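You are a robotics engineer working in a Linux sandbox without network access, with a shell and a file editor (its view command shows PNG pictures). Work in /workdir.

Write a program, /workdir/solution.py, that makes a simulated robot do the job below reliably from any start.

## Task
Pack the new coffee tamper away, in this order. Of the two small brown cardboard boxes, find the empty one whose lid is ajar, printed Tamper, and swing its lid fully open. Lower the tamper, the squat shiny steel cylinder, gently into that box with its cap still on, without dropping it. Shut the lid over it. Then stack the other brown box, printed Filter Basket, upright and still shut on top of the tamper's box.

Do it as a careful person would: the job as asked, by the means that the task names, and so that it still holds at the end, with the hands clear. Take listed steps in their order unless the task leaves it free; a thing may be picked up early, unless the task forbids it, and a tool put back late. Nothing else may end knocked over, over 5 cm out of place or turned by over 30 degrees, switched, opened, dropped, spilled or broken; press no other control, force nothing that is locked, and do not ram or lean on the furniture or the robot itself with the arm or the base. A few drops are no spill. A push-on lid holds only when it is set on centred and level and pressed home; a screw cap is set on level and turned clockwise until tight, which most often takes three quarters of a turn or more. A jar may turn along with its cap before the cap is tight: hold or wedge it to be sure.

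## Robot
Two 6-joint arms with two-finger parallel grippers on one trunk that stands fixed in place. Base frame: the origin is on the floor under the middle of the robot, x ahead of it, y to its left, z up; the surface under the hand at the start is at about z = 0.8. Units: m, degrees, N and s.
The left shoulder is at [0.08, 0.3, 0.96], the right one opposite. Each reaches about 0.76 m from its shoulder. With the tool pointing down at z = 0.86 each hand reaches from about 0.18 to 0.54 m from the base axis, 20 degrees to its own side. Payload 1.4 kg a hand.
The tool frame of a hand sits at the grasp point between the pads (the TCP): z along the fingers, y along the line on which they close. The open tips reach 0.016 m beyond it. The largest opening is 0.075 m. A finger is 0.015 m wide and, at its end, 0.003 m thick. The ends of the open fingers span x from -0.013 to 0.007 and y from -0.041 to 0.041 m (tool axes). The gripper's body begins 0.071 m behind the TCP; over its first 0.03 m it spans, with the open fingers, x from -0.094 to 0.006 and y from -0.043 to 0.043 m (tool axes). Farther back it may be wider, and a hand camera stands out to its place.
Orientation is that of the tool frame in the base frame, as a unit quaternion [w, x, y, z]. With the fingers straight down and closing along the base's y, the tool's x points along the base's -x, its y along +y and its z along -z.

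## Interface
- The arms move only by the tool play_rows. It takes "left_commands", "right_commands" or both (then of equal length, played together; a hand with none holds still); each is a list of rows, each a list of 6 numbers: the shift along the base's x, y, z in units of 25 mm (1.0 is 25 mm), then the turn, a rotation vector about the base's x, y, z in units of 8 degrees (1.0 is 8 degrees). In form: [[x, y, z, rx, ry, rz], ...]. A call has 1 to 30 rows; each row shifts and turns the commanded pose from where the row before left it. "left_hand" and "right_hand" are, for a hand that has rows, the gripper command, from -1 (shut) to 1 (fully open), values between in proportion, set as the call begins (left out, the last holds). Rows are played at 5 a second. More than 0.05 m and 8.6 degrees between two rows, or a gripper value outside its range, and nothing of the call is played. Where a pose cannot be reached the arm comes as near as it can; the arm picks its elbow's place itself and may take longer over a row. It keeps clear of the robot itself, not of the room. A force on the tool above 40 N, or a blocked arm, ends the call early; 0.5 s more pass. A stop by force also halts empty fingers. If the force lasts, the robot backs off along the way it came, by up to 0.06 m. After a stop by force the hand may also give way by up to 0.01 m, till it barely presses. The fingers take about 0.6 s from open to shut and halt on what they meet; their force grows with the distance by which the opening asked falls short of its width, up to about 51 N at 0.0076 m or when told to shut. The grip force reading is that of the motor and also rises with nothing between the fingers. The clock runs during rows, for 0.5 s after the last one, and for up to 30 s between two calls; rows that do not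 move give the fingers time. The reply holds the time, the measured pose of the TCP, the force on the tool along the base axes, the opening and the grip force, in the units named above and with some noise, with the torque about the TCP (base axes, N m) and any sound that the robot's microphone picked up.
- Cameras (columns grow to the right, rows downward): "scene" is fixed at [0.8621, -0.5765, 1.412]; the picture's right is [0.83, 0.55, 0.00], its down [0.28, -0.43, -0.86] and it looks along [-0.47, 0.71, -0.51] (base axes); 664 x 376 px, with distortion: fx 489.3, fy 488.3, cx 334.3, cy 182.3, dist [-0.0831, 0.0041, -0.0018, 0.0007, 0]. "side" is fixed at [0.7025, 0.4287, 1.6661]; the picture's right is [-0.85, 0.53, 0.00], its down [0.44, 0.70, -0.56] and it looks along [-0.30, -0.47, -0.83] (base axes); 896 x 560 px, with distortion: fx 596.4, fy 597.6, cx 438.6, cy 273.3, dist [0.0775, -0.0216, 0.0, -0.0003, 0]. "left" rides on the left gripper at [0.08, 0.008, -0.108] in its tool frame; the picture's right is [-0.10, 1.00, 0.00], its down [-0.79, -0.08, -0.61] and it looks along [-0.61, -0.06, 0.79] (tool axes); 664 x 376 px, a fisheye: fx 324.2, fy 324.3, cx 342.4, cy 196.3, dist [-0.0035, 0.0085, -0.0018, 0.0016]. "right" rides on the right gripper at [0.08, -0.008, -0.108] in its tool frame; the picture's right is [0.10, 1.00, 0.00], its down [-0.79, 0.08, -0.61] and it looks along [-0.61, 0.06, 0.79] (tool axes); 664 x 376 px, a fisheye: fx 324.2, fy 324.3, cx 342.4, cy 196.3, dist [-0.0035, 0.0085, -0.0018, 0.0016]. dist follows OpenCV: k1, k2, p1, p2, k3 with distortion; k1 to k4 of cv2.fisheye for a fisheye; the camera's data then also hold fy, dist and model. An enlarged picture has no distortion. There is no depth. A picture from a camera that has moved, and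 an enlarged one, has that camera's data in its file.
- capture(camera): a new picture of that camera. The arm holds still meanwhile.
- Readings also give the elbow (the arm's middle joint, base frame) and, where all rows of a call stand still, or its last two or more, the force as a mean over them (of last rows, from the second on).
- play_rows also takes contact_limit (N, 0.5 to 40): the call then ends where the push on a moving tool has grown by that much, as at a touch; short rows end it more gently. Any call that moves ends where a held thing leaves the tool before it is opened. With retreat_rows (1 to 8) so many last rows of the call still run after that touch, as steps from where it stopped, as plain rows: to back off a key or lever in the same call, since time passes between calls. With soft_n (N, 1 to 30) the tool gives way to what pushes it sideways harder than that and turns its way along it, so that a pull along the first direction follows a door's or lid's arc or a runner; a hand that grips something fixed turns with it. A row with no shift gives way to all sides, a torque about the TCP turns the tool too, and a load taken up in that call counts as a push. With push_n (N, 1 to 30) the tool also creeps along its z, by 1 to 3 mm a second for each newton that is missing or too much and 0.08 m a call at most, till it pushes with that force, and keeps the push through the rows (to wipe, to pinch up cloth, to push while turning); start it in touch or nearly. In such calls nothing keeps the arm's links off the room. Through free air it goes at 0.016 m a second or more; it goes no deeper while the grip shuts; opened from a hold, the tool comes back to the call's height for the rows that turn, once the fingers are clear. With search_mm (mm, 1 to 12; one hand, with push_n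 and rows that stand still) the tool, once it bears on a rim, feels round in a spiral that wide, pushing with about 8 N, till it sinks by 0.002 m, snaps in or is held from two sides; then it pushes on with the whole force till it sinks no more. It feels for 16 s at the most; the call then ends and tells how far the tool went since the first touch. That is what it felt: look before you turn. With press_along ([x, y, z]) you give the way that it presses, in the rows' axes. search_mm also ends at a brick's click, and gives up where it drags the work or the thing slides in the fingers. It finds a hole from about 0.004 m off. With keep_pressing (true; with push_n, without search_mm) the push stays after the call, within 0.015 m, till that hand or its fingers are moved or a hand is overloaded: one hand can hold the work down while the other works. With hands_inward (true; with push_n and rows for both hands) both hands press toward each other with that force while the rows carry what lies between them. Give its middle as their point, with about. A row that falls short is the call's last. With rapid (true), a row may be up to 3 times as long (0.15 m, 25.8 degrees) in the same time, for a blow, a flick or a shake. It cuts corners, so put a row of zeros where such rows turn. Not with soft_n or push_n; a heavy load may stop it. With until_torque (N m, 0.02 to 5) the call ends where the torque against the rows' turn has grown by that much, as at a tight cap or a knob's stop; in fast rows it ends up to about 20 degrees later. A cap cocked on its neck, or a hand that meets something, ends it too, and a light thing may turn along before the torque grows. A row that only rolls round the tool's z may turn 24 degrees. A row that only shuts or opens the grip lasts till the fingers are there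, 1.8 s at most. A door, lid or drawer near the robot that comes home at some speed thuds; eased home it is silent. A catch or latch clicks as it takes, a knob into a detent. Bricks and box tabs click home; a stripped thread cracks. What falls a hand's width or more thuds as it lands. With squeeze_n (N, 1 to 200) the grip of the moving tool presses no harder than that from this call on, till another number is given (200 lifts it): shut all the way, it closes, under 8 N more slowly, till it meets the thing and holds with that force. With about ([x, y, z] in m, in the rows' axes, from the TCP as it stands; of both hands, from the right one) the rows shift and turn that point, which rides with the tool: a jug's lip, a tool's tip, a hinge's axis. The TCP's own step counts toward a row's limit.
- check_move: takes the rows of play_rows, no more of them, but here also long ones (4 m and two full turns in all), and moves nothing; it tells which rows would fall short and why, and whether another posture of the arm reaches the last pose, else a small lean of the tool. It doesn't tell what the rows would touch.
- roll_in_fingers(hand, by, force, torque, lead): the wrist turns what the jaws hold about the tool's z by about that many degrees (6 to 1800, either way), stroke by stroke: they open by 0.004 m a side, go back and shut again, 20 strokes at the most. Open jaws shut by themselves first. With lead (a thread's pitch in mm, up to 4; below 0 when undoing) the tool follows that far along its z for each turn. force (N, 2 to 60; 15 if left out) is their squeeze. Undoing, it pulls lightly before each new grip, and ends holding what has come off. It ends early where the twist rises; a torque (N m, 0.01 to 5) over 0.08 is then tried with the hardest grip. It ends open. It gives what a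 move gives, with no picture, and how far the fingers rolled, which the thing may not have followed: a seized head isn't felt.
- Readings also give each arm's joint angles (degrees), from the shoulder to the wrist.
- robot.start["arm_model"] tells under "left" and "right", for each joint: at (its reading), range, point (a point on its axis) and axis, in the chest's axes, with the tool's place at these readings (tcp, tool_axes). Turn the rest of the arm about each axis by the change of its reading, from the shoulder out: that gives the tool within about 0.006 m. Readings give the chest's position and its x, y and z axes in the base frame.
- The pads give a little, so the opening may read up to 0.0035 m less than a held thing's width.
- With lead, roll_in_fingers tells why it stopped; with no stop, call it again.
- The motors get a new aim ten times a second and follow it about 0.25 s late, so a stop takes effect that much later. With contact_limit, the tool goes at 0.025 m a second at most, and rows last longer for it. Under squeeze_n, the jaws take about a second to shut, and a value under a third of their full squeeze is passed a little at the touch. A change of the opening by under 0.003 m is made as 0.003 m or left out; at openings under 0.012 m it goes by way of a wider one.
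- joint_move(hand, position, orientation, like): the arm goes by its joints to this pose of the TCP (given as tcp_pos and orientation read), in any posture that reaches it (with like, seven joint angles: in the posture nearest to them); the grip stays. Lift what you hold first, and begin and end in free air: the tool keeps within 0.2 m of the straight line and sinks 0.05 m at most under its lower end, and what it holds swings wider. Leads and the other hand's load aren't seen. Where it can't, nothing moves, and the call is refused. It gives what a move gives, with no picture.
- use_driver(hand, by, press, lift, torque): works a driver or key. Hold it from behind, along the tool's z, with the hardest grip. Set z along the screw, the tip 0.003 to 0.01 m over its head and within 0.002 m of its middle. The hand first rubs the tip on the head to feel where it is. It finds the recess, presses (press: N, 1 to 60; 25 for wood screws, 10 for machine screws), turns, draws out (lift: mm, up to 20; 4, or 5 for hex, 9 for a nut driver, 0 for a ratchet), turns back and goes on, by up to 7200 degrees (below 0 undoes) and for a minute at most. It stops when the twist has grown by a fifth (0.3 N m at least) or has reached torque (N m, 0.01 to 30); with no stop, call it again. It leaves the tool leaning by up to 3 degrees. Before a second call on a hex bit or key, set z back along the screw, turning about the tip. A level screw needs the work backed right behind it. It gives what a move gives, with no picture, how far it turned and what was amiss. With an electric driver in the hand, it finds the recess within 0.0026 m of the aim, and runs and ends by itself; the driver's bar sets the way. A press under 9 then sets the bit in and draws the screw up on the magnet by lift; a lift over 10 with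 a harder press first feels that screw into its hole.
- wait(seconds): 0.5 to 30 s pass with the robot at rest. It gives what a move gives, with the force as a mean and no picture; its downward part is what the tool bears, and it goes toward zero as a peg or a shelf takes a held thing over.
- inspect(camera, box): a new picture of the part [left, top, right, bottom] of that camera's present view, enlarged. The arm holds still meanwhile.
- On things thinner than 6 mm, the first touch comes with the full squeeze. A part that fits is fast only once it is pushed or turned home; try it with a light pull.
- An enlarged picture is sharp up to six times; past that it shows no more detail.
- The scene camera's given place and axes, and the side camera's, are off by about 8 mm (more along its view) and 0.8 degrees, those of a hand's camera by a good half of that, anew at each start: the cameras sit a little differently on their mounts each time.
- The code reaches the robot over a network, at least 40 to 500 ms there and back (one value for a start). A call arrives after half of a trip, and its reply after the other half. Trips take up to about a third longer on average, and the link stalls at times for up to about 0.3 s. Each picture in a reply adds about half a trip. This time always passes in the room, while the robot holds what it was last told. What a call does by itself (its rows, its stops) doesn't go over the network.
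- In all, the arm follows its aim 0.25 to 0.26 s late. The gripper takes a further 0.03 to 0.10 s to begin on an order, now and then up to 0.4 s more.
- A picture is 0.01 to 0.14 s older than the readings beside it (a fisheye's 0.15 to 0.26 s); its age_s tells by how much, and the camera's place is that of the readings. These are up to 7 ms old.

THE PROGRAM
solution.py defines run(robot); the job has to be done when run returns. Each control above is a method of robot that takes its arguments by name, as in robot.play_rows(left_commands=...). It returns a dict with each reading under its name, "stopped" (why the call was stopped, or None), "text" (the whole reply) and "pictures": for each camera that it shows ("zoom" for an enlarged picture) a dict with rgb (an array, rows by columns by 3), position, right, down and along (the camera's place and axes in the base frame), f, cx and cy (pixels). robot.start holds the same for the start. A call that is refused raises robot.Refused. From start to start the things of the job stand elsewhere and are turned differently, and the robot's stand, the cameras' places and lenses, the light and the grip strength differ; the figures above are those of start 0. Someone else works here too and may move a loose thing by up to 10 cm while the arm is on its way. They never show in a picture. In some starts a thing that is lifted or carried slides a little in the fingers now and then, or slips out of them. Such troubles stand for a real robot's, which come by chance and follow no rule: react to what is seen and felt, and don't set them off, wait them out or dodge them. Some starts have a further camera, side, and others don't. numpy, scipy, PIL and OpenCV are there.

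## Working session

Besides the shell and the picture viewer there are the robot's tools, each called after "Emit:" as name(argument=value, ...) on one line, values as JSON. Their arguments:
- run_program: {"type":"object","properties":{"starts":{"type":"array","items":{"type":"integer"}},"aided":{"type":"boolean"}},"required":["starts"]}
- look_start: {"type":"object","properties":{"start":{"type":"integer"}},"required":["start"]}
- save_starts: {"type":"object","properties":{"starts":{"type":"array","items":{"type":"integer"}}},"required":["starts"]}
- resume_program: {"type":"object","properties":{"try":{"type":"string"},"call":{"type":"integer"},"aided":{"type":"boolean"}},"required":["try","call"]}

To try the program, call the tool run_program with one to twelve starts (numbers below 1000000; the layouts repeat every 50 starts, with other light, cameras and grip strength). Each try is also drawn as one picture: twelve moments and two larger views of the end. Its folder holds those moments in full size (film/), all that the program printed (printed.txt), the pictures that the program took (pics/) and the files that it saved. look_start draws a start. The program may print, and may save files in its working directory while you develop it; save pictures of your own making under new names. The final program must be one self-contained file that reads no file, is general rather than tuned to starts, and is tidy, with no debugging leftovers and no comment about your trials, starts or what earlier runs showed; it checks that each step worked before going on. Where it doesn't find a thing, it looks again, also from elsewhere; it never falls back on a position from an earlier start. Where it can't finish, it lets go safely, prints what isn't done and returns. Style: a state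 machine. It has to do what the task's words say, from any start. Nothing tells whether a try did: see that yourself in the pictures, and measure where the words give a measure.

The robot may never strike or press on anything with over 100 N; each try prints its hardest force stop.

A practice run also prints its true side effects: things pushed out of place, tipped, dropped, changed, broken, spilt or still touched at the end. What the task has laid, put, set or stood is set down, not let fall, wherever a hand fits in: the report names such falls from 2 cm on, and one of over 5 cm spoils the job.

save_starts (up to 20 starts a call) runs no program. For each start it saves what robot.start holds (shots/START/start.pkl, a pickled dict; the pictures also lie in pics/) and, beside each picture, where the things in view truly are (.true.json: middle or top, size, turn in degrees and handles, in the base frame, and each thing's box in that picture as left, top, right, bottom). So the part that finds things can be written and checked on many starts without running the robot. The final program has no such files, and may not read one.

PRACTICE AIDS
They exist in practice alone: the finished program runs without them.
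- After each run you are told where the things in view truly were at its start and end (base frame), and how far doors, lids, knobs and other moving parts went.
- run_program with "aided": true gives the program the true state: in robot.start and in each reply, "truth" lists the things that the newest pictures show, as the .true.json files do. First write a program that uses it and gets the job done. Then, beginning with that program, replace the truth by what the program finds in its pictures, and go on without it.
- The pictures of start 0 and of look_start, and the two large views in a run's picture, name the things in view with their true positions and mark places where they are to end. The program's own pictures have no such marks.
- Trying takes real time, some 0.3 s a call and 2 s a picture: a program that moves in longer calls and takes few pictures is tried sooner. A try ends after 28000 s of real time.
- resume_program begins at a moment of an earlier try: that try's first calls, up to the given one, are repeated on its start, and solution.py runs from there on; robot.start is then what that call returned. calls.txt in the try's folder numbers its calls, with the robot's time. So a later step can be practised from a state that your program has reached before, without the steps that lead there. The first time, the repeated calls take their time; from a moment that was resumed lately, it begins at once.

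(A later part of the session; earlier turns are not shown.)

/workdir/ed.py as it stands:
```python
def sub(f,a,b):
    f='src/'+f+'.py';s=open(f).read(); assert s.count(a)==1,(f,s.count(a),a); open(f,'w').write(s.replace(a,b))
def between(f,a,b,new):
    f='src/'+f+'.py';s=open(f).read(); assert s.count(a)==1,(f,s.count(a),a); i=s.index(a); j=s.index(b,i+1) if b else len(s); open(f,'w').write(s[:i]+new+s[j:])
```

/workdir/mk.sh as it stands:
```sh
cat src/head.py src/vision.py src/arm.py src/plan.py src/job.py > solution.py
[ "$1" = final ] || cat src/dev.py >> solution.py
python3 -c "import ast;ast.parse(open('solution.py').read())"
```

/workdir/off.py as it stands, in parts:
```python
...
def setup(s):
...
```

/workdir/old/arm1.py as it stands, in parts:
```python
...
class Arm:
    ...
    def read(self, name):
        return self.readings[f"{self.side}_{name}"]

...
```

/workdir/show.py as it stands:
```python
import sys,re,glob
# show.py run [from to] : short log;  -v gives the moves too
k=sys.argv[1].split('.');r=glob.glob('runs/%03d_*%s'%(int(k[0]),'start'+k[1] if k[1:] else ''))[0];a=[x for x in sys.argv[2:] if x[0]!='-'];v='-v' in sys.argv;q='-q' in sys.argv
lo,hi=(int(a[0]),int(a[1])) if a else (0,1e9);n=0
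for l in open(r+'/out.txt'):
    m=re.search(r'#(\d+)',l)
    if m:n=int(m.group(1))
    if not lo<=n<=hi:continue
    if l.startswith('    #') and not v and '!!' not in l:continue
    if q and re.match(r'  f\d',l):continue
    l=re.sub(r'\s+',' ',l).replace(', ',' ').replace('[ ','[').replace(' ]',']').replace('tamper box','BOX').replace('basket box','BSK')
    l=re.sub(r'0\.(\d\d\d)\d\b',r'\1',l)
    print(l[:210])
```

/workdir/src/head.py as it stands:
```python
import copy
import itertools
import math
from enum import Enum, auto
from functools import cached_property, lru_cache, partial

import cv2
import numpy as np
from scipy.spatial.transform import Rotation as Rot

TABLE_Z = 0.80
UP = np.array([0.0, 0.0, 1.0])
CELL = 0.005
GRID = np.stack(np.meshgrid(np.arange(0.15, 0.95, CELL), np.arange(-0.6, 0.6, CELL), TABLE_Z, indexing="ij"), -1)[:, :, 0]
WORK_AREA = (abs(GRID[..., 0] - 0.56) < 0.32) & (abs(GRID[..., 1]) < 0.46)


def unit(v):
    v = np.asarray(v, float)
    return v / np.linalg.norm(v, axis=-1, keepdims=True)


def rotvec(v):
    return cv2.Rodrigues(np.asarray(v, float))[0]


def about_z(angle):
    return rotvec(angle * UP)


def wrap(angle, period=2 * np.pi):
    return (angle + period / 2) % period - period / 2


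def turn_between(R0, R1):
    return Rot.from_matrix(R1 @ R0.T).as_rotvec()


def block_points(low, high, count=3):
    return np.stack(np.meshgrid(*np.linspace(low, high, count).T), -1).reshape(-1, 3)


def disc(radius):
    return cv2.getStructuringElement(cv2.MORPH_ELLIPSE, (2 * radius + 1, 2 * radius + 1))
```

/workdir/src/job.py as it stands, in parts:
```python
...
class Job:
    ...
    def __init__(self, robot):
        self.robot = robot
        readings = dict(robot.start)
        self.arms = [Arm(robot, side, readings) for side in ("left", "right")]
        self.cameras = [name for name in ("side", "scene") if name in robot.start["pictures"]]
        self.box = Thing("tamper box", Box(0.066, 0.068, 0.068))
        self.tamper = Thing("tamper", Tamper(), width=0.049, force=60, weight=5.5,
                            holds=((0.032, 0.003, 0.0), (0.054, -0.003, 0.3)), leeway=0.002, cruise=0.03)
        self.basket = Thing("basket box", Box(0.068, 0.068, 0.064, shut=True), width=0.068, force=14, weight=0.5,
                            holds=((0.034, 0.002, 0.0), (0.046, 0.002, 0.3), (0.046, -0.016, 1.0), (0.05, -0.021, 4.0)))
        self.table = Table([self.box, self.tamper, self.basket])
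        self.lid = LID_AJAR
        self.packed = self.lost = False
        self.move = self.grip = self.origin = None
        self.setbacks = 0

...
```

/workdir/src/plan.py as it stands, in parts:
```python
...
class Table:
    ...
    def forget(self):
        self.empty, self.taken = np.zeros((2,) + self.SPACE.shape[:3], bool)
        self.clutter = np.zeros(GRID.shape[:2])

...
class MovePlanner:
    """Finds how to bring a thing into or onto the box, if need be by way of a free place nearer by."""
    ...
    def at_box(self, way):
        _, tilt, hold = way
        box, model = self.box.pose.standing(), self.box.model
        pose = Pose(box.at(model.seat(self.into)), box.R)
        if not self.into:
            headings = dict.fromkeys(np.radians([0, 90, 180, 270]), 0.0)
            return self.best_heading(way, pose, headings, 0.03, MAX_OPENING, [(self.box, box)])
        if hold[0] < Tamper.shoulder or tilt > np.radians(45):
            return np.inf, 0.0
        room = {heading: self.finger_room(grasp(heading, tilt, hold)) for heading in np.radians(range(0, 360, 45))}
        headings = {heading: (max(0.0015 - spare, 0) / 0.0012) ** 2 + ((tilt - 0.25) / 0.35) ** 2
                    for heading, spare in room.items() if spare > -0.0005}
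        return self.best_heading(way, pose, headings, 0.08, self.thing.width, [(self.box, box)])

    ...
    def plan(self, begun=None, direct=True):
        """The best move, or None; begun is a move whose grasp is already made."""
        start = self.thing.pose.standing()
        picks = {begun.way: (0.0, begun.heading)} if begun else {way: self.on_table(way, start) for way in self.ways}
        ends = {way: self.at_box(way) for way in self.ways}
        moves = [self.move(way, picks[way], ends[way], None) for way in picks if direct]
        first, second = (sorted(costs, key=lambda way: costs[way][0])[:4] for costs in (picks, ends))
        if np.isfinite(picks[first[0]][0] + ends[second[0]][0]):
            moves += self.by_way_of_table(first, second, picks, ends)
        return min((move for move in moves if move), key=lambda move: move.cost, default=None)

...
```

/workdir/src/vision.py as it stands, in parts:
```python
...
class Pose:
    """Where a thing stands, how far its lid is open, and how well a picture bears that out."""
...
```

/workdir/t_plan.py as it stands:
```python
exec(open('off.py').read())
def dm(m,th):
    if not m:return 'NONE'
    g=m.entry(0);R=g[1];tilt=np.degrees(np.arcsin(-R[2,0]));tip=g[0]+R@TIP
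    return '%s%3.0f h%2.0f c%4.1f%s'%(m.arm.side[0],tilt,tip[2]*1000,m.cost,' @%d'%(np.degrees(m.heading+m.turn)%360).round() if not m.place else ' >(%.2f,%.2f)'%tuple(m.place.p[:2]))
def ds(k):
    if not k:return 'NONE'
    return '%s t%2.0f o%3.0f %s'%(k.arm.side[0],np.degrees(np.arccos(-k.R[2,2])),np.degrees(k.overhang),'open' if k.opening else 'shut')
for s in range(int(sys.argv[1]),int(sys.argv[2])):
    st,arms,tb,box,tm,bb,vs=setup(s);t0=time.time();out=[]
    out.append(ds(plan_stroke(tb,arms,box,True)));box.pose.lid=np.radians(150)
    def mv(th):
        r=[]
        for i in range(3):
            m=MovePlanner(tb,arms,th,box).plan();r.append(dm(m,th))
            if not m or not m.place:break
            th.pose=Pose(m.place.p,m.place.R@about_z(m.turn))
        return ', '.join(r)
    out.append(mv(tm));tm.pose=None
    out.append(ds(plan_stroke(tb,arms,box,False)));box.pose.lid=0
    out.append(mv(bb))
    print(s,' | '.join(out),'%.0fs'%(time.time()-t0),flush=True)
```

```bash
cd /workdir && cat off.py; cat > t_far.py <<'EOF'
exec(open('off.py').read())
st,arms,tb,box,tm,bb,vs=setup(0);tb.forget();tm.pose=None;bb.pose=None
for d in (0.54,0.555,0.57,0.585,0.60,0.615,0.63):
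    row=[]
    for yaw in range(0,181,15):
        box.pose=Pose(np.array([0.08+d,-0.3,0.8]),about_z(np.radians(yaw)),np.radians(150))
        mp=MovePlanner(tb,arms[1:],tm,box);c,w=min(((mp.at_box(w)[0],w) for w in mp.ways),key=lambda e:e[0])
        row.append('%4.1f/%2.0f'%(min(c,99),np.degrees(w[1])) if np.isfinite(c) else '   -   ')
    print(d,' '.join(row))
EOF
python3 t_far.py
```

```text
import pickle,sys,glob,time
from devlib import *;from tab import truth
for f in('head','vision','arm','plan'):exec(open(f'src/{f}.py').read())
def setup(s):
    st=pickle.load(open(f'shots/{s}/start.pkl','rb'));T=truth(s)
    arms=[Arm(None,x,dict(st)) for x in('left','right')]
    box=Thing('tamper box',Box(.066,.068,.068))
    tm=Thing('coffee tamper',Tamper(),.049,50,5.5,((.032,.003,0),(.054,-.003,.3)))
    bb=Thing('basket box',Box(.068,.068,.064,True),.068,12,.5,((.034,.002,0),(.046,.002,.3),(.046,-.016,1),(.05,-.021,4)))
    for t in(box,tm,bb):t.pose=truth_pose(globals(),T,t.name)
    tb=Table([box,tm,bb]);vs=[View(st['pictures'][c]) for c in CAMS]
    for v in vs:
        for a in arms:a.mask(v)
        tb.carve(v)
    return st,arms,tb,box,tm,bb,vs
CAMS=('scene','side')
0.54  3.8/30  4.1/36  3.5/30  2.6/30  3.5/30  4.1/36  5.0/40  4.1/36  3.5/30  2.6/30  3.5/30  4.1/36  3.8/30
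0.555    -     4.6/40  4.1/36  4.0/36  4.1/36  4.6/40    -     4.6/40  4.1/36  4.0/36  4.1/36  4.6/40    -   
0.57    -     5.6/40  4.6/40  4.5/40  4.6/40  5.6/40    -     5.6/40  4.6/40  4.5/40  4.6/40  5.6/40    -   
0.585    -       -     5.6/40  4.9/40  5.6/40    -       -       -     5.6/40  4.9/40  5.6/40    -       -   
0.6    -       -       -       -       -       -       -       -       -       -       -       -       -   
0.615    -       -       -       -       -       -       -       -       -       -       -       -       -   
0.63    -       -       -       -       -       -       -       -       -       -       -       -       -   
```

```bash
cd /workdir && cat > t_far2.py <<'EOF'
exec(open('off.py').read().replace("exec(open(f'src/{f}.py').read())","exec(open(f'src/{f}.py').read().replace('np.radians(45):','np.radians(60):'))"))
st,arms,tb,box,tm,bb,vs=setup(0);tb.forget();tm.pose=None;bb.pose=None
for hold in ((0.057,-0.003,0),(0.057,-0.008,0),(0.059,-0.003,0),(0.059,-0.008,0),(0.054,-0.009,0)):
  tm.holds=(hold,);print(hold)
  for d in (0.555,0.57,0.585,0.60,0.615):
    row=[]
    for yaw in range(0,91,15):
        box.pose=Pose(np.array([0.08+d,-0.3,0.8]),about_z(np.radians(yaw)),np.radians(150))
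        mp=MovePlanner(tb,arms[1:],tm,box);c,w=min(((mp.at_box(w)[0],w) for w in mp.ways),key=lambda e:e[0])
        row.append('%4.1f/%2.0f'%(min(c,99),np.degrees(w[1])) if np.isfinite(c) else '   -   ')
    print(d,' '.join(row))
EOF
python3 t_far2.py
```

```text
(0.057, -0.003, 0)
0.555  2.0/36  1.9/40  1.5/36  1.4/36  1.5/36  1.9/40  3.1/46
0.57  2.4/40  2.4/43  1.9/40  1.8/40  1.9/40  2.4/43  4.4/40
0.585  2.9/40  3.3/43  2.3/43  2.2/43  2.3/43  5.0/43  4.9/40
0.6  3.8/43  4.4/46  4.2/43  2.8/43  4.2/43    -       -   
0.615  4.9/46  5.6/49    -       -       -       -       -   
(0.057, -0.008, 0)
0.555  1.9/36  2.0/36  2.5/40  4.0/43  4.5/40  4.0/36  3.9/36
0.57  2.4/40  2.4/40  3.1/40  5.8/49  5.1/40  4.4/40  4.4/40
0.585  2.6/40  2.9/40  4.3/43 16.3/49    -     4.9/40  4.6/40
0.6  3.5/43  3.9/43  5.6/49    -       -       -    13.1/40
0.615  4.5/46  5.1/46  9.6/49    -       -       -       -   
(0.059, -0.003, 0)
0.555  1.4/36  1.5/36  1.5/36  1.4/36  1.5/36  1.9/40  2.2/36
0.57  1.9/40  2.0/40  1.9/40  1.8/40  1.9/40  2.4/43  3.1/40
0.585  2.3/43  2.4/43  2.3/43  2.2/43  2.3/43  2.9/46  3.5/43
0.6  3.0/43  3.1/46  2.8/46  2.7/46  2.8/46  4.7/46  4.2/43
0.615  3.5/49  3.6/49  5.0/52  3.5/46  6.7/46  5.2/49  5.1/49
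(0.059, -0.008, 0)
0.555  1.3/36  1.4/36  2.0/40  2.1/36  2.2/36  2.2/36  2.1/36
0.57  1.8/36  1.9/40  2.4/43  2.6/36  3.3/43  3.1/40  2.6/36
0.585  2.1/40  2.3/43  3.1/46  3.4/43  3.4/43  3.5/43  3.3/40
0.6  2.5/43  3.0/46  3.7/49  3.6/43  4.2/43  4.3/43  3.7/43
0.615  3.2/46  3.5/49  9.3/49    -     6.7/52  5.1/49  4.8/46
(0.054, -0.009, 0)
0.555 17.7/30    -       -       -       -       -       -   
0.57    -       -       -       -       -       -       -   
0.585    -       -       -       -       -       -       -   
0.6    -       -       -       -       -       -       -   
0.615    -       -       -       -       -       -       -   
```

```bash
cd /workdir && python3 - <<'EOF'
from ed import *
sub('job','holds=((0.032, 0.003, 0.0), (0.054, -0.003, 0.3)), leeway=0.002, cruise=0.03)','holds=((0.032, 0.003, 0.0), (0.054, -0.003, 0.3), (0.058, -0.004, 5.0)),\n                            leeway=0.002, cruise=0.03)')
sub('plan','tilt > np.radians(45):','tilt > np.radians(50):')
sub('plan','''        first, second = (sorted(costs, key=lambda way: costs[way][0])[:4] for costs in (picks, ends))
''','''        first = sorted(picks, key=lambda way: picks[way][0])[:4]
        second = sorted(ends, key=lambda way: ends[way][0] + way[2][2])[:4]
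''')
EOF
sed -i 's/(.054,-.003,.3)))/(.054,-.003,.3),(.058,-.004,5)))/' off.py
grep -h -o "^[A-Z_]*: .*" runs/0[12][0-9]*/out.txt | cut -c1-90 | sed 's/row [0-9]*/row N/' | sort | uniq -c | sort -rn | head -30; grep -l "left the tool\|slipped" runs/*/out.txt; (python3 t_plan.py 0 25 > v/p1.txt & python3 t_plan.py 25 50 > v/p2.txt; wait); cat v/p1.txt v/p2.txt > v/plan_new.txt; diff <(sed 's/ [0-9]*s$//' v/plan_after.txt) <(sed 's/ [0-9]*s$//' v/plan_new.txt) | cut -c1-170 | head -50
```

```text
     33 OPEN_LID: the tamper box isn't where it was last seen
     22 PICK: the tamper isn't where it was last seen
     17 LOWER_IN: the tamper box isn't where it was last seen
     14 LOWER_IN: the tamper has met the rim
     12 STACK: the tamper box isn't where it was last seen
     12 PICK: the basket box isn't where it was last seen
      9 SURVEY: no place to take the tamper to
      7 PICK: no arm can get at the tamper
      6 SURVEY: can't find the tamper
      6 OPEN_LID: the lid is not fully open
      6 OPEN_LID: the lid doesn't follow the finger
      6 LOWER_IN: the tamper keeps meeting the rim
      5 STACK: the box isn't under the hand
      5 PICK: something is in the way of the left hand
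      4 LOWER_IN: the box has moved
      3 STACK: the box has moved
      3 PICK: the fingers missed the tamper
      3 NUDGE: no arm can get at the basket box
      2 SHUT_LID: the lid is not shut
      2 SET_ASIDE: the left arm stopped in row N (left hand): the arm was blocked; the commanded 
      2 PICK: the basket box has moved
      2 OPEN_LID: the tamper box has moved
      2 LOWER_IN: the tamper doesn't show in its box
      1 STACK: the basket box isn't where it was last seen
      1 STACK: the basket box doesn't stand on the other
      1 STACK: something is in the way of the left hand
      1 SHUT_LID: something is in the way of the right hand
      1 PICK: the left arm stopped in row N (left hand): the arm was blocked; the commanded pose i
      1 PICK: the left arm stopped in row N (left hand): the arm was blocked (hand on something ou
      1 PICK: something is in the way of the right hand
runs/013_start0/out.txt
runs/029_start238/out.txt
20c20
< 19 r t30 o 16 open | l 63 h60 c 6.8 >(0.43,-0.04), r 36 h58 c 4.6 @45 | r t30 o-13 shut | l 55 h39 c 2.1 >(0.43,0.04), r 49 h39 c 0.1 @0
---
> 19 r t30 o 16 open | l 63 h60 c 6.8 >(0.43,-0.04), r 36 h58 c 4.6 @45 | r t30 o-13 shut | l 55 h39 c 2.0 >(0.43,0.04), r 49 h39 c 0.1 @0
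```

```bash
cd /workdir && sh mk.sh && python3 -c "import ast;ast.parse(open('solution.py').read())" && python3 show.py 29.238 258 280 | cut -c1-190 | head -30; python3 show.py 29.230 66 80 | cut -c1-190 | head -20
```

```text
 f99 #258 fit BSK [564.1 213.9 779.7] yaw -18.4 tilt [4.6 -2.1] lid 0.0 m0.78 s0.78 l0.50 v0.74 ERR [9.9 5.7 -20.3] y-5.4 l0.0 
 f100 #260 fit BSK [566. 212.8 779.4] yaw -17.8 tilt [5.6 -2.9] lid -0.0 m0.88 s0.88 l0.50 v0.80 ERR [10. 5.2 -20.5] y-4.8 l-0.0 
 f101 #262 fit BSK [566.5 212.8 778.5] yaw -17.4 tilt [6.8 -3.3] lid -0.0 m0.81 s0.81 l0.50 v0.77 ERR [11.3 3.9 -21.1] y-4.4 l-0.0 
== STACK #262 
 f102 #265 fit BSK [409.1 -180.8 907.3] yaw -64.0 tilt [0.1 -0.5] lid 0.0 m0.79 s0.79 l0.50 v0.79 ERR [19.1 13.7 -19.7] y-4.0 l0.0 
 f103 #265 fit BOX [334.7 -248.4 822.3] yaw -79.2 tilt [-3. -0.8] lid -0.5 m0.36 s0.36 l0.48 v0.61 ERR [4.8 -10.2 27.2] y-14.2 l-0.5 
STACK: the BOX isn't where it was last seen 
== RECOVER #265 
 f104 #269 fit BSK [533.6 420. 919.4] yaw 4.9 tilt [1.6 -0.1] lid 0.0 m0.80 s0.80 l0.50 v0.77 ERR [11. -1.1 -23.4] y-3.1 l0.0 
== SURVEY #269 
 f105 #271 rec BOX [337.3 -257.6 794.9] yaw -64.4 tilt [-0.3 -0.1] lid 1.5 m0.72 s0.82 l0.81 v1.00 ERR [14. -17.7 -5.1] y0.6 l1.5 
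 plan ('left' 52 (0.034 0.002 0.0) 0 'cost 0.1' None 'turn' 0) 
== STACK #272 
 f106 #275 fit BSK [428.2 -192.3 891.9] yaw -65.2 tilt [-0.3 1.5] lid 0.0 m0.80 s0.80 l0.50 v0.77 ERR [18.9 14. -19.2] y-4.2 l0.0 
 f107 #275 fit BOX [350.4 -245.4 797.5] yaw -73.4 tilt [-4.5 0.5] lid 13.3 m0.41 s0.41 l0.64 v0.54 ERR [16.4 -4.3 3.4] y-8.4 l13.3 
STACK: the BOX isn't where it was last seen 
== GIVE_UP #275 
Not done: stack the BSK on it. 
== SET_ASIDE #275 
 f108 #278 fit BSK [566.1 211.9 807.7] yaw -17.3 tilt [8.5 -3.3] lid 0.0 m0.80 s0.80 l0.50 v0.77 ERR [10.6 4. -22.] y-4.3 l0.0 
 f30 #68 fit tamper [524.1 152.8 808.3] yaw 3.9 tilt [-4.4 0.9] lid 0.0 m0.77 s0.77 l0.50 v1.00 
 f31 #70 fit tamper [522.9 155.1 807.4] yaw 3.9 tilt [-4. 1.2] lid 0.0 m0.79 s0.79 l0.50 v1.00 
 f32 #72 fit tamper [523. 153.7 809.2] yaw 3.9 tilt [-4.1 1.2] lid 0.0 m0.78 s0.78 l0.50 v0.82 ERR [4.1 -8.9 8.5] y0.0 l0.0 
== LOWER_IN #72 
 f33 #75 fit tamper [330.4 -12.9 910.7] yaw -57.5 tilt [-0.7 1.6] lid 0.0 m0.81 s0.81 l0.50 v0.82 ERR [-2.3 -24. 10.5] y0.0 l0.0 
 f34 #75 fit BOX [458.9 38.1 809.1] yaw -31.7 tilt [0.3 1.3] lid 151.8 m0.50 s0.50 l0.72 v0.45 ERR [26.9 33.9 5.9] y-1.7 l1.8 
LOWER_IN: the BOX isn't where it was last seen 
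== RECOVER #75 
 f35 #79 fit tamper [462.1 402.3 918.4] yaw 4.9 tilt [-2.2 0.1] lid 0.0 m0.69 s0.69 l0.50 v0.82 ERR [5.5 8.4 7.1] y0.0 l0.0 
== SURVEY #79 
```

Emit:
run_program(starts=[119,238,244,72,245,246,247,248], aided=true)

```text
start 119: the program ran to its end; ended at 455 s after 208 calls; force stops 0; side effects: none; picture: runs/030_start119/film.png
truly, at the start (base frame, m): tamper box lid middle [0.595, -0.146, 0.894], turned to 44.3 degrees (shut 0.0, open 150.0); coffee tamper middle [0.701, 0.008, 0.845], turned -70.0 degrees; tamper box middle [0.6, -0.146, 0.834], turned -85.0 degrees; basket box middle [0.728, 0.259, 0.832], turned 82.0 degrees; tamping mat middle [0.61, -0.38, 0.803], turned -86.0 degrees; espresso cup middle [0.575, 0.46, 0.828], turned 180.0 degrees; espresso cup middle [0.59, 0.55, 0.828], turned 110.0 degrees; basket box lid middle [0.724, 0.26, 0.864], turned to -0.0 degrees (shut 0.0, open 150.0); milk pitcher middle [0.701, 0.435, 0.847], turned 60.0 degrees; kitchen scale middle [0.63, -0.61, 0.809], turned -90.0 degrees; kitchen scale tare button middle [0.544, -0.665, 0.819], slid to -0.0 (shut 0.0, open 0.002); bubble wrap middle [0.694, 0.031, 0.803], its own corners [[0.645, 0.128, 0.809], [0.647, -0.067, 0.809], [0.753, -0.07, 0.803], [0.745, 0.129, 0.803]], 100% lying open; teaspoon middle [0.765, -0.41, 0.807], turned -10.0 degrees; tamper cap middle [0.701, 0.008, 0.818], turned -70.0 degrees; sugar bowl middle [0.79, -0.495, 0.82], turned -90.0 degrees
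truly, at the end (base frame, m): tamper box lid middle [0.604, -0.148, 0.868], turned to -0.0 degrees (shut 0.0, open 150.0); tamper box middle [0.599, -0.148, 0.834], turned -86.0 degrees; basket box middle [0.596, -0.15, 0.901], turned 6.0 degrees; espresso cup middle [0.575, 0.46, 0.828], turned 180.0 degrees; espresso cup middle [0.59, 0.55, 0.828], turned 110.0 degrees; tamping mat middle [0.61, -0.38, 0.803], turned -86.0 degrees; kitchen scale tare button middle [0.544, -0.665, 0.819], slid to -0.0 (shut 0.0, open 0.002)
truly, parts that move: tamper box lid turns from 0 (shut) to 150 (open) degrees: 44.3 at the start, -0 to 150 on the way, -0 at the end; basket box lid turns from 0 (shut) to 150 (open) degrees: -0 at the start, -0 to 0.1 on the way, -0 at the end; kitchen scale tare button slides from 0 (shut) to 2 (open) mm: -0 at the start, -0 to -0 on the way, -0 at the end; steam wand turns from 0 (shut) to 55 (open) degrees: -0 at the start, -0 to -0 on the way, -0 at the end; brew lever turns from 0 (shut) to 62 (open) degrees: -0 at the start, -0 to -0 on the way, -0 at the end; steam knob turns from 0 (shut) to 120 (open) degrees: 0 at the start, 0 to 0 on the way, 0 at the end

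start 238: the program ran to its end; ended at 313 s after 167 calls; force stops 0; side effects: none; picture: runs/030_start238/film.png
truly, at the start (base frame, m): tamper box lid middle [0.382, -0.195, 0.894], turned to 44.3 degrees (shut 0.0, open 150.0); coffee tamper middle [0.651, 0.008, 0.845], turned -70.0 degrees; tamper box middle [0.385, -0.2, 0.834], turned -150.0 degrees; basket box middle [0.561, 0.205, 0.832], turned -103.0 degrees; basket box lid middle [0.565, 0.204, 0.864], turned to -0.0 degrees (shut 0.0, open 150.0); tamping mat middle [0.56, -0.38, 0.803], turned -86.0 degrees; espresso cup middle [0.525, 0.46, 0.828], turned 180.0 degrees; espresso cup middle [0.54, 0.55, 0.828], turned 110.0 degrees; milk pitcher middle [0.651, 0.435, 0.847], turned 60.0 degrees; kitchen scale middle [0.58, -0.61, 0.809], turned -90.0 degrees; teaspoon middle [0.715, -0.41, 0.807], turned -10.0 degrees; bubble wrap middle [0.644, 0.031, 0.803], its own corners [[0.595, 0.128, 0.809], [0.597, -0.067, 0.809], [0.703, -0.07, 0.803], [0.695, 0.129, 0.803]], 100% lying open; kitchen scale tare button middle [0.494, -0.665, 0.819], slid to -0.0 (shut 0.0, open 0.002); tamper cap middle [0.651, 0.008, 0.818], turned -70.0 degrees; sugar bowl middle [0.74, -0.495, 0.82], turned -90.0 degrees; brew lever middle [0.597, 0.67, 1.048], turned to -0.0 degrees (shut 0.0, open 62.0)
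truly, at the end (base frame, m): tamper box lid middle [0.386, -0.202, 0.868], turned to -0.0 degrees (shut 0.0, open 150.0); tamper box middle [0.384, -0.198, 0.834], turned -151.0 degrees; basket box middle [0.373, -0.196, 0.901], turned -154.0 degrees; basket box lid middle [0.375, -0.2, 0.934], turned to -0.0 degrees (shut 0.0, open 150.0); espresso cup middle [0.525, 0.46, 0.828], turned 180.0 degrees; espresso cup middle [0.54, 0.55, 0.828], turned 110.0 degrees; tamping mat middle [0.56, -0.38, 0.803], turned -86.0 degrees; kitchen scale tare button middle [0.494, -0.665, 0.819], slid to -0.0 (shut 0.0, open 0.002); kitchen scale middle [0.58, -0.61, 0.809], turned -90.0 degrees; brew lever middle [0.597, 0.67, 1.048], turned to -0.0 degrees (shut 0.0, open 62.0)
truly, parts that move: tamper box lid turns from 0 (shut) to 150 (open) degrees: 44.3 at the start, -0 to 150 on the way, -0 at the end; basket box lid turns from 0 (shut) to 150 (open) degrees: -0 at the start, -0 to -0 on the way, -0 at the end; kitchen scale tare button slides from 0 (shut) to 2 (open) mm: -0 at the start, -0 to -0 on the way, -0 at the end; brew lever turns from 0 (shut) to 62 (open) degrees: -0 at the start, -0 to -0 on the way, -0 at the end

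start 244: the program ran to its end; ended at 346 s after 181 calls; force stops 0; side effects: none; picture: runs/030_start244/film.png
truly, at the start (base frame, m): tamper box lid middle [0.363, -0.154, 0.894], turned to 44.3 degrees (shut 0.0, open 150.0); coffee tamper middle [0.701, 0.008, 0.845], turned -70.0 degrees; tamper box middle [0.368, -0.151, 0.834], turned -61.0 degrees; basket box middle [0.719, 0.213, 0.832], turned 138.0 degrees; tamping mat middle [0.61, -0.38, 0.803], turned -86.0 degrees; espresso cup middle [0.575, 0.46, 0.828], turned 180.0 degrees; espresso cup middle [0.59, 0.55, 0.828], turned 110.0 degrees; basket box lid middle [0.716, 0.21, 0.864], turned to -0.0 degrees (shut 0.0, open 150.0); milk pitcher middle [0.701, 0.435, 0.847], turned 60.0 degrees; kitchen scale middle [0.63, -0.61, 0.809], turned -90.0 degrees; kitchen scale tare button middle [0.544, -0.665, 0.819], slid to -0.0 (shut 0.0, open 0.002); bubble wrap middle [0.694, 0.031, 0.803], its own corners [[0.645, 0.128, 0.809], [0.647, -0.067, 0.809], [0.753, -0.07, 0.803], [0.745, 0.129, 0.803]], 100% lying open; teaspoon middle [0.765, -0.41, 0.807], turned -10.0 degrees; tamper cap middle [0.701, 0.008, 0.818], turned -70.0 degrees; sugar bowl middle [0.79, -0.495, 0.82], turned -90.0 degrees
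truly, at the end (base frame, m): tamper box lid middle [0.325, -0.118, 0.868], turned to -0.0 degrees (shut 0.0, open 150.0); tamper box middle [0.322, -0.12, 0.834], turned -59.0 degrees; basket box middle [0.321, -0.117, 0.901], turned 117.0 degrees; basket box lid middle [0.317, -0.119, 0.934], turned to -0.0 degrees (shut 0.0, open 150.0); espresso cup middle [0.575, 0.46, 0.828], turned 180.0 degrees; espresso cup middle [0.59, 0.55, 0.828], turned 110.0 degrees; tamping mat middle [0.61, -0.38, 0.803], turned -86.0 degrees; kitchen scale tare button middle [0.544, -0.665, 0.819], slid to -0.0 (shut 0.0, open 0.002)
truly, parts that move: tamper box lid turns from 0 (shut) to 150 (open) degrees: 44.3 at the start, -0 to 150 on the way, -0 at the end; basket box lid turns from 0 (shut) to 150 (open) degrees: -0 at the start, -0 to 0.1 on the way, -0 at the end; kitchen scale tare button slides from 0 (shut) to 2 (open) mm: -0 at the start, -0 to -0 on the way, -0 at the end; steam wand turns from 0 (shut) to 55 (open) degrees: -0 at the start, -0 to -0 on the way, -0 at the end; brew lever turns from 0 (shut) to 62 (open) degrees: -0 at the start, -0 to -0 on the way, -0 at the end

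start 72: the program ran to its end; ended at 352 s after 193 calls; force stops 0; side effects: none; picture: runs/030_start72/film.png
truly, at the start (base frame, m): tamper box lid middle [0.568, -0.207, 0.894], turned to 44.3 degrees (shut 0.0, open 150.0); coffee tamper middle [0.651, -0.042, 0.845], turned -70.0 degrees; tamper box middle [0.563, -0.207, 0.834], turned 92.0 degrees; basket box middle [0.672, 0.157, 0.832], turned 140.0 degrees; espresso cup middle [0.525, 0.41, 0.828], turned 180.0 degrees; tamping mat middle [0.56, -0.43, 0.803], turned -86.0 degrees; espresso cup middle [0.54, 0.5, 0.828], turned 110.0 degrees; milk pitcher middle [0.651, 0.385, 0.847], turned 60.0 degrees; basket box lid middle [0.669, 0.154, 0.864], turned to -0.0 degrees (shut 0.0, open 150.0); tamper cap middle [0.651, -0.042, 0.818], turned -70.0 degrees; bubble wrap middle [0.644, -0.019, 0.803], its own corners [[0.595, 0.078, 0.809], [0.597, -0.117, 0.809], [0.703, -0.12, 0.803], [0.695, 0.079, 0.803]], 100% lying open; teaspoon middle [0.715, -0.46, 0.807], turned -10.0 degrees; brew lever middle [0.597, 0.62, 1.048], turned to -0.0 degrees (shut 0.0, open 62.0); kitchen scale middle [0.58, -0.66, 0.809], turned -90.0 degrees; sugar bowl middle [0.74, -0.545, 0.82], turned -90.0 degrees; kitchen scale tare button middle [0.494, -0.715, 0.819], slid to -0.0 (shut 0.0, open 0.002)
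truly, at the end (base frame, m): tamper box lid middle [0.561, -0.207, 0.868], turned to -0.0 degrees (shut 0.0, open 150.0); tamper box middle [0.565, -0.207, 0.834], turned 92.0 degrees; basket box middle [0.566, -0.208, 0.901], turned 91.0 degrees; espresso cup middle [0.525, 0.41, 0.828], turned 180.0 degrees; espresso cup middle [0.54, 0.5, 0.828], turned 110.0 degrees; tamping mat middle [0.56, -0.43, 0.803], turned -86.0 degrees; basket box lid middle [0.561, -0.208, 0.934], turned to -0.0 degrees (shut 0.0, open 150.0); brew lever middle [0.597, 0.62, 1.048], turned to -0.0 degrees (shut 0.0, open 62.0); kitchen scale tare button middle [0.494, -0.715, 0.819], slid to -0.0 (shut 0.0, open 0.002); milk pitcher middle [0.651, 0.385, 0.847], turned 60.0 degrees
truly, parts that move: tamper box lid turns from 0 (shut) to 150 (open) degrees: 44.3 at the start, -0 to 150 on the way, -0 at the end; basket box lid turns from 0 (shut) to 150 (open) degrees: -0 at the start, -0 to -0 on the way, -0 at the end; brew lever turns from 0 (shut) to 62 (open) degrees: -0 at the start, -0 to -0 on the way, -0 at the end; kitchen scale tare button slides from 0 (shut) to 2 (open) mm: -0 at the start, -0 to -0 on the way, -0 at the end; steam wand turns from 0 (shut) to 55 (open) degrees: -0 at the start, -0 to -0 on the way, -0 at the end; steam knob turns from 0 (shut) to 120 (open) degrees: 0 at the start, 0 to 0 on the way, 0 at the end

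start 245: the program ran to its end; ended at 331 s after 177 calls; force stops 0; side effects: none; picture: runs/030_start245/film.png
truly, at the start (base frame, m): tamper box lid middle [0.387, -0.157, 0.894], turned to 44.3 degrees (shut 0.0, open 150.0); coffee tamper middle [0.701, 0.008, 0.845], turned -70.0 degrees; tamper box middle [0.39, -0.162, 0.834], turned -148.0 degrees; basket box middle [0.792, 0.213, 0.832], turned -129.0 degrees; tamping mat middle [0.61, -0.38, 0.803], turned -86.0 degrees; espresso cup middle [0.575, 0.46, 0.828], turned 180.0 degrees; espresso cup middle [0.59, 0.55, 0.828], turned 110.0 degrees; milk pitcher middle [0.701, 0.435, 0.847], turned 60.0 degrees; kitchen scale middle [0.63, -0.61, 0.809], turned -90.0 degrees; kitchen scale tare button middle [0.544, -0.665, 0.819], slid to -0.0 (shut 0.0, open 0.002); bubble wrap middle [0.694, 0.031, 0.803], its own corners [[0.645, 0.128, 0.809], [0.647, -0.067, 0.809], [0.753, -0.07, 0.803], [0.745, 0.129, 0.803]], 100% lying open; basket box lid middle [0.795, 0.21, 0.864], turned to -0.0 degrees (shut 0.0, open 150.0); teaspoon middle [0.765, -0.41, 0.807], turned -10.0 degrees; tamper cap middle [0.701, 0.008, 0.818], turned -70.0 degrees; sugar bowl middle [0.79, -0.495, 0.82], turned -90.0 degrees
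truly, at the end (base frame, m): tamper box lid middle [0.392, -0.163, 0.868], turned to -0.0 degrees (shut 0.0, open 150.0); tamper box middle [0.39, -0.16, 0.834], turned -148.0 degrees; basket box middle [0.39, -0.162, 0.901], turned -150.0 degrees; basket box lid middle [0.392, -0.166, 0.934], turned to 0.1 degrees (shut 0.0, open 150.0); espresso cup middle [0.575, 0.46, 0.828], turned 180.0 degrees; espresso cup middle [0.59, 0.55, 0.828], turned 110.0 degrees; tamping mat middle [0.61, -0.38, 0.803], turned -86.0 degrees; kitchen scale tare button middle [0.544, -0.665, 0.819], slid to -0.0 (shut 0.0, open 0.002)
truly, parts that move: tamper box lid turns from 0 (shut) to 150 (open) degrees: 44.3 at the start, -0 to 150 on the way, -0 at the end; kitchen scale tare button slides from 0 (shut) to 2 (open) mm: -0 at the start, -0 to -0 on the way, -0 at the end; basket box lid turns from 0 (shut) to 150 (open) degrees: -0 at the start, -0 to 0.2 on the way, 0.1 at the end; steam wand turns from 0 (shut) to 55 (open) degrees: -0 at the start, -0 to -0 on the way, -0 at the end; steam knob turns from 0 (shut) to 120 (open) degrees: 0 at the start, 0 to 0 on the way, 0 at the end

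start 246: the program ran to its end; ended at 379 s after 226 calls; force stops 0; side effects: none; picture: runs/030_start246/film.png
truly, at the start (base frame, m): tamper box lid middle [0.446, -0.187, 0.894], turned to 44.3 degrees (shut 0.0, open 150.0); coffee tamper middle [0.701, 0.008, 0.845], turned -70.0 degrees; tamper box middle [0.442, -0.184, 0.834], turned 54.0 degrees; basket box middle [0.774, 0.251, 0.832], turned -95.0 degrees; tamping mat middle [0.61, -0.38, 0.803], turned -86.0 degrees; espresso cup middle [0.575, 0.46, 0.828], turned 180.0 degrees; espresso cup middle [0.59, 0.55, 0.828], turned 110.0 degrees; milk pitcher middle [0.701, 0.435, 0.847], turned 60.0 degrees; basket box lid middle [0.778, 0.251, 0.864], turned to -0.0 degrees (shut 0.0, open 150.0); kitchen scale middle [0.63, -0.61, 0.809], turned -90.0 degrees; kitchen scale tare button middle [0.544, -0.665, 0.819], slid to -0.0 (shut 0.0, open 0.002); bubble wrap middle [0.694, 0.031, 0.803], its own corners [[0.645, 0.128, 0.809], [0.647, -0.067, 0.809], [0.753, -0.07, 0.803], [0.745, 0.129, 0.803]], 100% lying open; teaspoon middle [0.765, -0.41, 0.807], turned -10.0 degrees; tamper cap middle [0.701, 0.008, 0.818], turned -70.0 degrees; sugar bowl middle [0.79, -0.495, 0.82], turned -90.0 degrees
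truly, at the end (base frame, m): tamper box lid middle [0.442, -0.246, 0.868], turned to -0.0 degrees (shut 0.0, open 150.0); tamper box middle [0.445, -0.248, 0.834], turned 51.0 degrees; basket box middle [0.454, -0.254, 0.901], turned -130.0 degrees; basket box lid middle [0.457, -0.257, 0.934], turned to -0.0 degrees (shut 0.0, open 150.0); espresso cup middle [0.575, 0.46, 0.828], turned 180.0 degrees; espresso cup middle [0.59, 0.55, 0.828], turned 110.0 degrees; tamping mat middle [0.61, -0.38, 0.803], turned -86.0 degrees; kitchen scale tare button middle [0.544, -0.665, 0.819], slid to -0.0 (shut 0.0, open 0.002)
truly, parts that move: tamper box lid turns from 0 (shut) to 150 (open) degrees: 44.3 at the start, -0 to 150 on the way, -0 at the end; basket box lid turns from 0 (shut) to 150 (open) degrees: -0 at the start, -0 to -0 on the way, -0 at the end; kitchen scale tare button slides from 0 (shut) to 2 (open) mm: -0 at the start, -0 to -0 on the way, -0 at the end; steam wand turns from 0 (shut) to 55 (open) degrees: -0 at the start, -0 to -0 on the way, -0 at the end; steam knob turns from 0 (shut) to 120 (open) degrees: 0 at the start, 0 to 0 on the way, 0 at the end

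start 247: the program ran to its end; ended at 275 s after 159 calls; force stops 0; side effects: none; picture: runs/030_start247/film.png
truly, at the start (base frame, m): tamper box lid middle [0.481, -0.286, 0.894], turned to 44.3 degrees (shut 0.0, open 150.0); coffee tamper middle [0.701, -0.042, 0.845], turned -70.0 degrees; tamper box middle [0.476, -0.287, 0.834], turned 97.0 degrees; basket box middle [0.539, 0.077, 0.832], turned 164.0 degrees; espresso cup middle [0.575, 0.41, 0.828], turned 180.0 degrees; basket box lid middle [0.538, 0.073, 0.864], turned to -0.0 degrees (shut 0.0, open 150.0); espresso cup middle [0.59, 0.5, 0.828], turned 110.0 degrees; milk pitcher middle [0.701, 0.385, 0.847], turned 60.0 degrees; kitchen scale tare button middle [0.544, -0.715, 0.819], slid to -0.0 (shut 0.0, open 0.002); kitchen scale middle [0.63, -0.66, 0.809], turned -90.0 degrees; tamping mat middle [0.61, -0.43, 0.803], turned -86.0 degrees; brew lever middle [0.647, 0.62, 1.048], turned to -0.0 degrees (shut 0.0, open 62.0); bubble wrap middle [0.694, -0.019, 0.803], its own corners [[0.645, 0.078, 0.809], [0.647, -0.117, 0.809], [0.753, -0.12, 0.803], [0.745, 0.079, 0.803]], 100% lying open
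truly, at the end (base frame, m): tamper box lid middle [0.473, -0.288, 0.868], turned to -0.0 degrees (shut 0.0, open 150.0); tamper box middle [0.477, -0.287, 0.834], turned 97.0 degrees; basket box middle [0.479, -0.29, 0.901], turned 98.0 degrees; basket box lid middle [0.475, -0.29, 0.934], turned to 0.1 degrees (shut 0.0, open 150.0); tamper cap middle [0.479, -0.288, 0.815], turned -64.0 degrees; espresso cup middle [0.575, 0.41, 0.828], turned 180.0 degrees; espresso cup middle [0.59, 0.5, 0.828], turned 110.0 degrees; tamping mat middle [0.61, -0.43, 0.803], turned -86.0 degrees
truly, parts that move: tamper box lid turns from 0 (shut) to 150 (open) degrees: 44.3 at the start, -0 to 150 on the way, -0 at the end; basket box lid turns from 0 (shut) to 150 (open) degrees: -0 at the start, -0 to 0.2 on the way, 0.1 at the end; kitchen scale tare button slides from 0 (shut) to 2 (open) mm: -0 at the start, -0 to -0 on the way, -0 at the end; brew lever turns from 0 (shut) to 62 (open) degrees: -0 at the start, -0 to -0 on the way, -0 at the end

start 248: the program ran to its end; ended at 387 s after 206 calls; force stops 0; side effects: none; picture: runs/030_start248/film.png
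truly, at the start (base frame, m): tamper box lid middle [0.449, -0.097, 0.894], turned to 44.3 degrees (shut 0.0, open 150.0); coffee tamper middle [0.751, 0.058, 0.845], turned -70.0 degrees; tamper box middle [0.452, -0.093, 0.834], turned -35.0 degrees; basket box middle [0.637, 0.32, 0.832], turned -6.0 degrees; basket box lid middle [0.637, 0.324, 0.864], turned to -0.0 degrees (shut 0.0, open 150.0); tamping mat middle [0.66, -0.33, 0.803], turned -86.0 degrees; espresso cup middle [0.625, 0.51, 0.828], turned 180.0 degrees; kitchen scale tare button middle [0.594, -0.615, 0.819], slid to -0.0 (shut 0.0, open 0.002); espresso cup middle [0.64, 0.6, 0.828], turned 110.0 degrees; kitchen scale middle [0.68, -0.56, 0.809], turned -90.0 degrees; milk pitcher middle [0.751, 0.485, 0.847], turned 60.0 degrees; bubble wrap middle [0.744, 0.081, 0.803], its own corners [[0.695, 0.178, 0.809], [0.697, -0.017, 0.809], [0.803, -0.02, 0.803], [0.795, 0.179, 0.803]], 100% lying open; tamper cap middle [0.751, 0.058, 0.818], turned -70.0 degrees
truly, at the end (base frame, m): tamper box lid middle [0.406, -0.061, 0.868], turned to -0.0 degrees (shut 0.0, open 150.0); tamper box middle [0.403, -0.064, 0.834], turned -38.0 degrees; basket box middle [0.4, -0.062, 0.901], turned -40.0 degrees; basket box lid middle [0.403, -0.059, 0.934], turned to -0.0 degrees (shut 0.0, open 150.0); right table drawer middle [0.524, -0.4, 0.707], slid to 0.0 (shut 0.0, open 0.28); espresso cup middle [0.625, 0.51, 0.828], turned 180.0 degrees; kitchen scale tare button middle [0.594, -0.615, 0.819], slid to -0.0 (shut 0.0, open 0.002)
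truly, parts that move: tamper box lid turns from 0 (shut) to 150 (open) degrees: 44.3 at the start, -0 to 150 on the way, -0 at the end; basket box lid turns from 0 (shut) to 150 (open) degrees: -0 at the start, -0 to -0 on the way, -0 at the end; kitchen scale tare button slides from 0 (shut) to 2 (open) mm: -0 at the start, -0 to -0 on the way, -0 at the end; brew lever turns from 0 (shut) to 62 (open) degrees: -0 at the start, -0 to -0 on the way, -0 at the end; steam wand turns from 0 (shut) to 55 (open) degrees: -0 at the start, -0 to -0 on the way, -0 at the end; right table drawer slides from 0 (shut) to 280 (open) mm: 0 at the start, 0 to 0 on the way, 0 at the end
```

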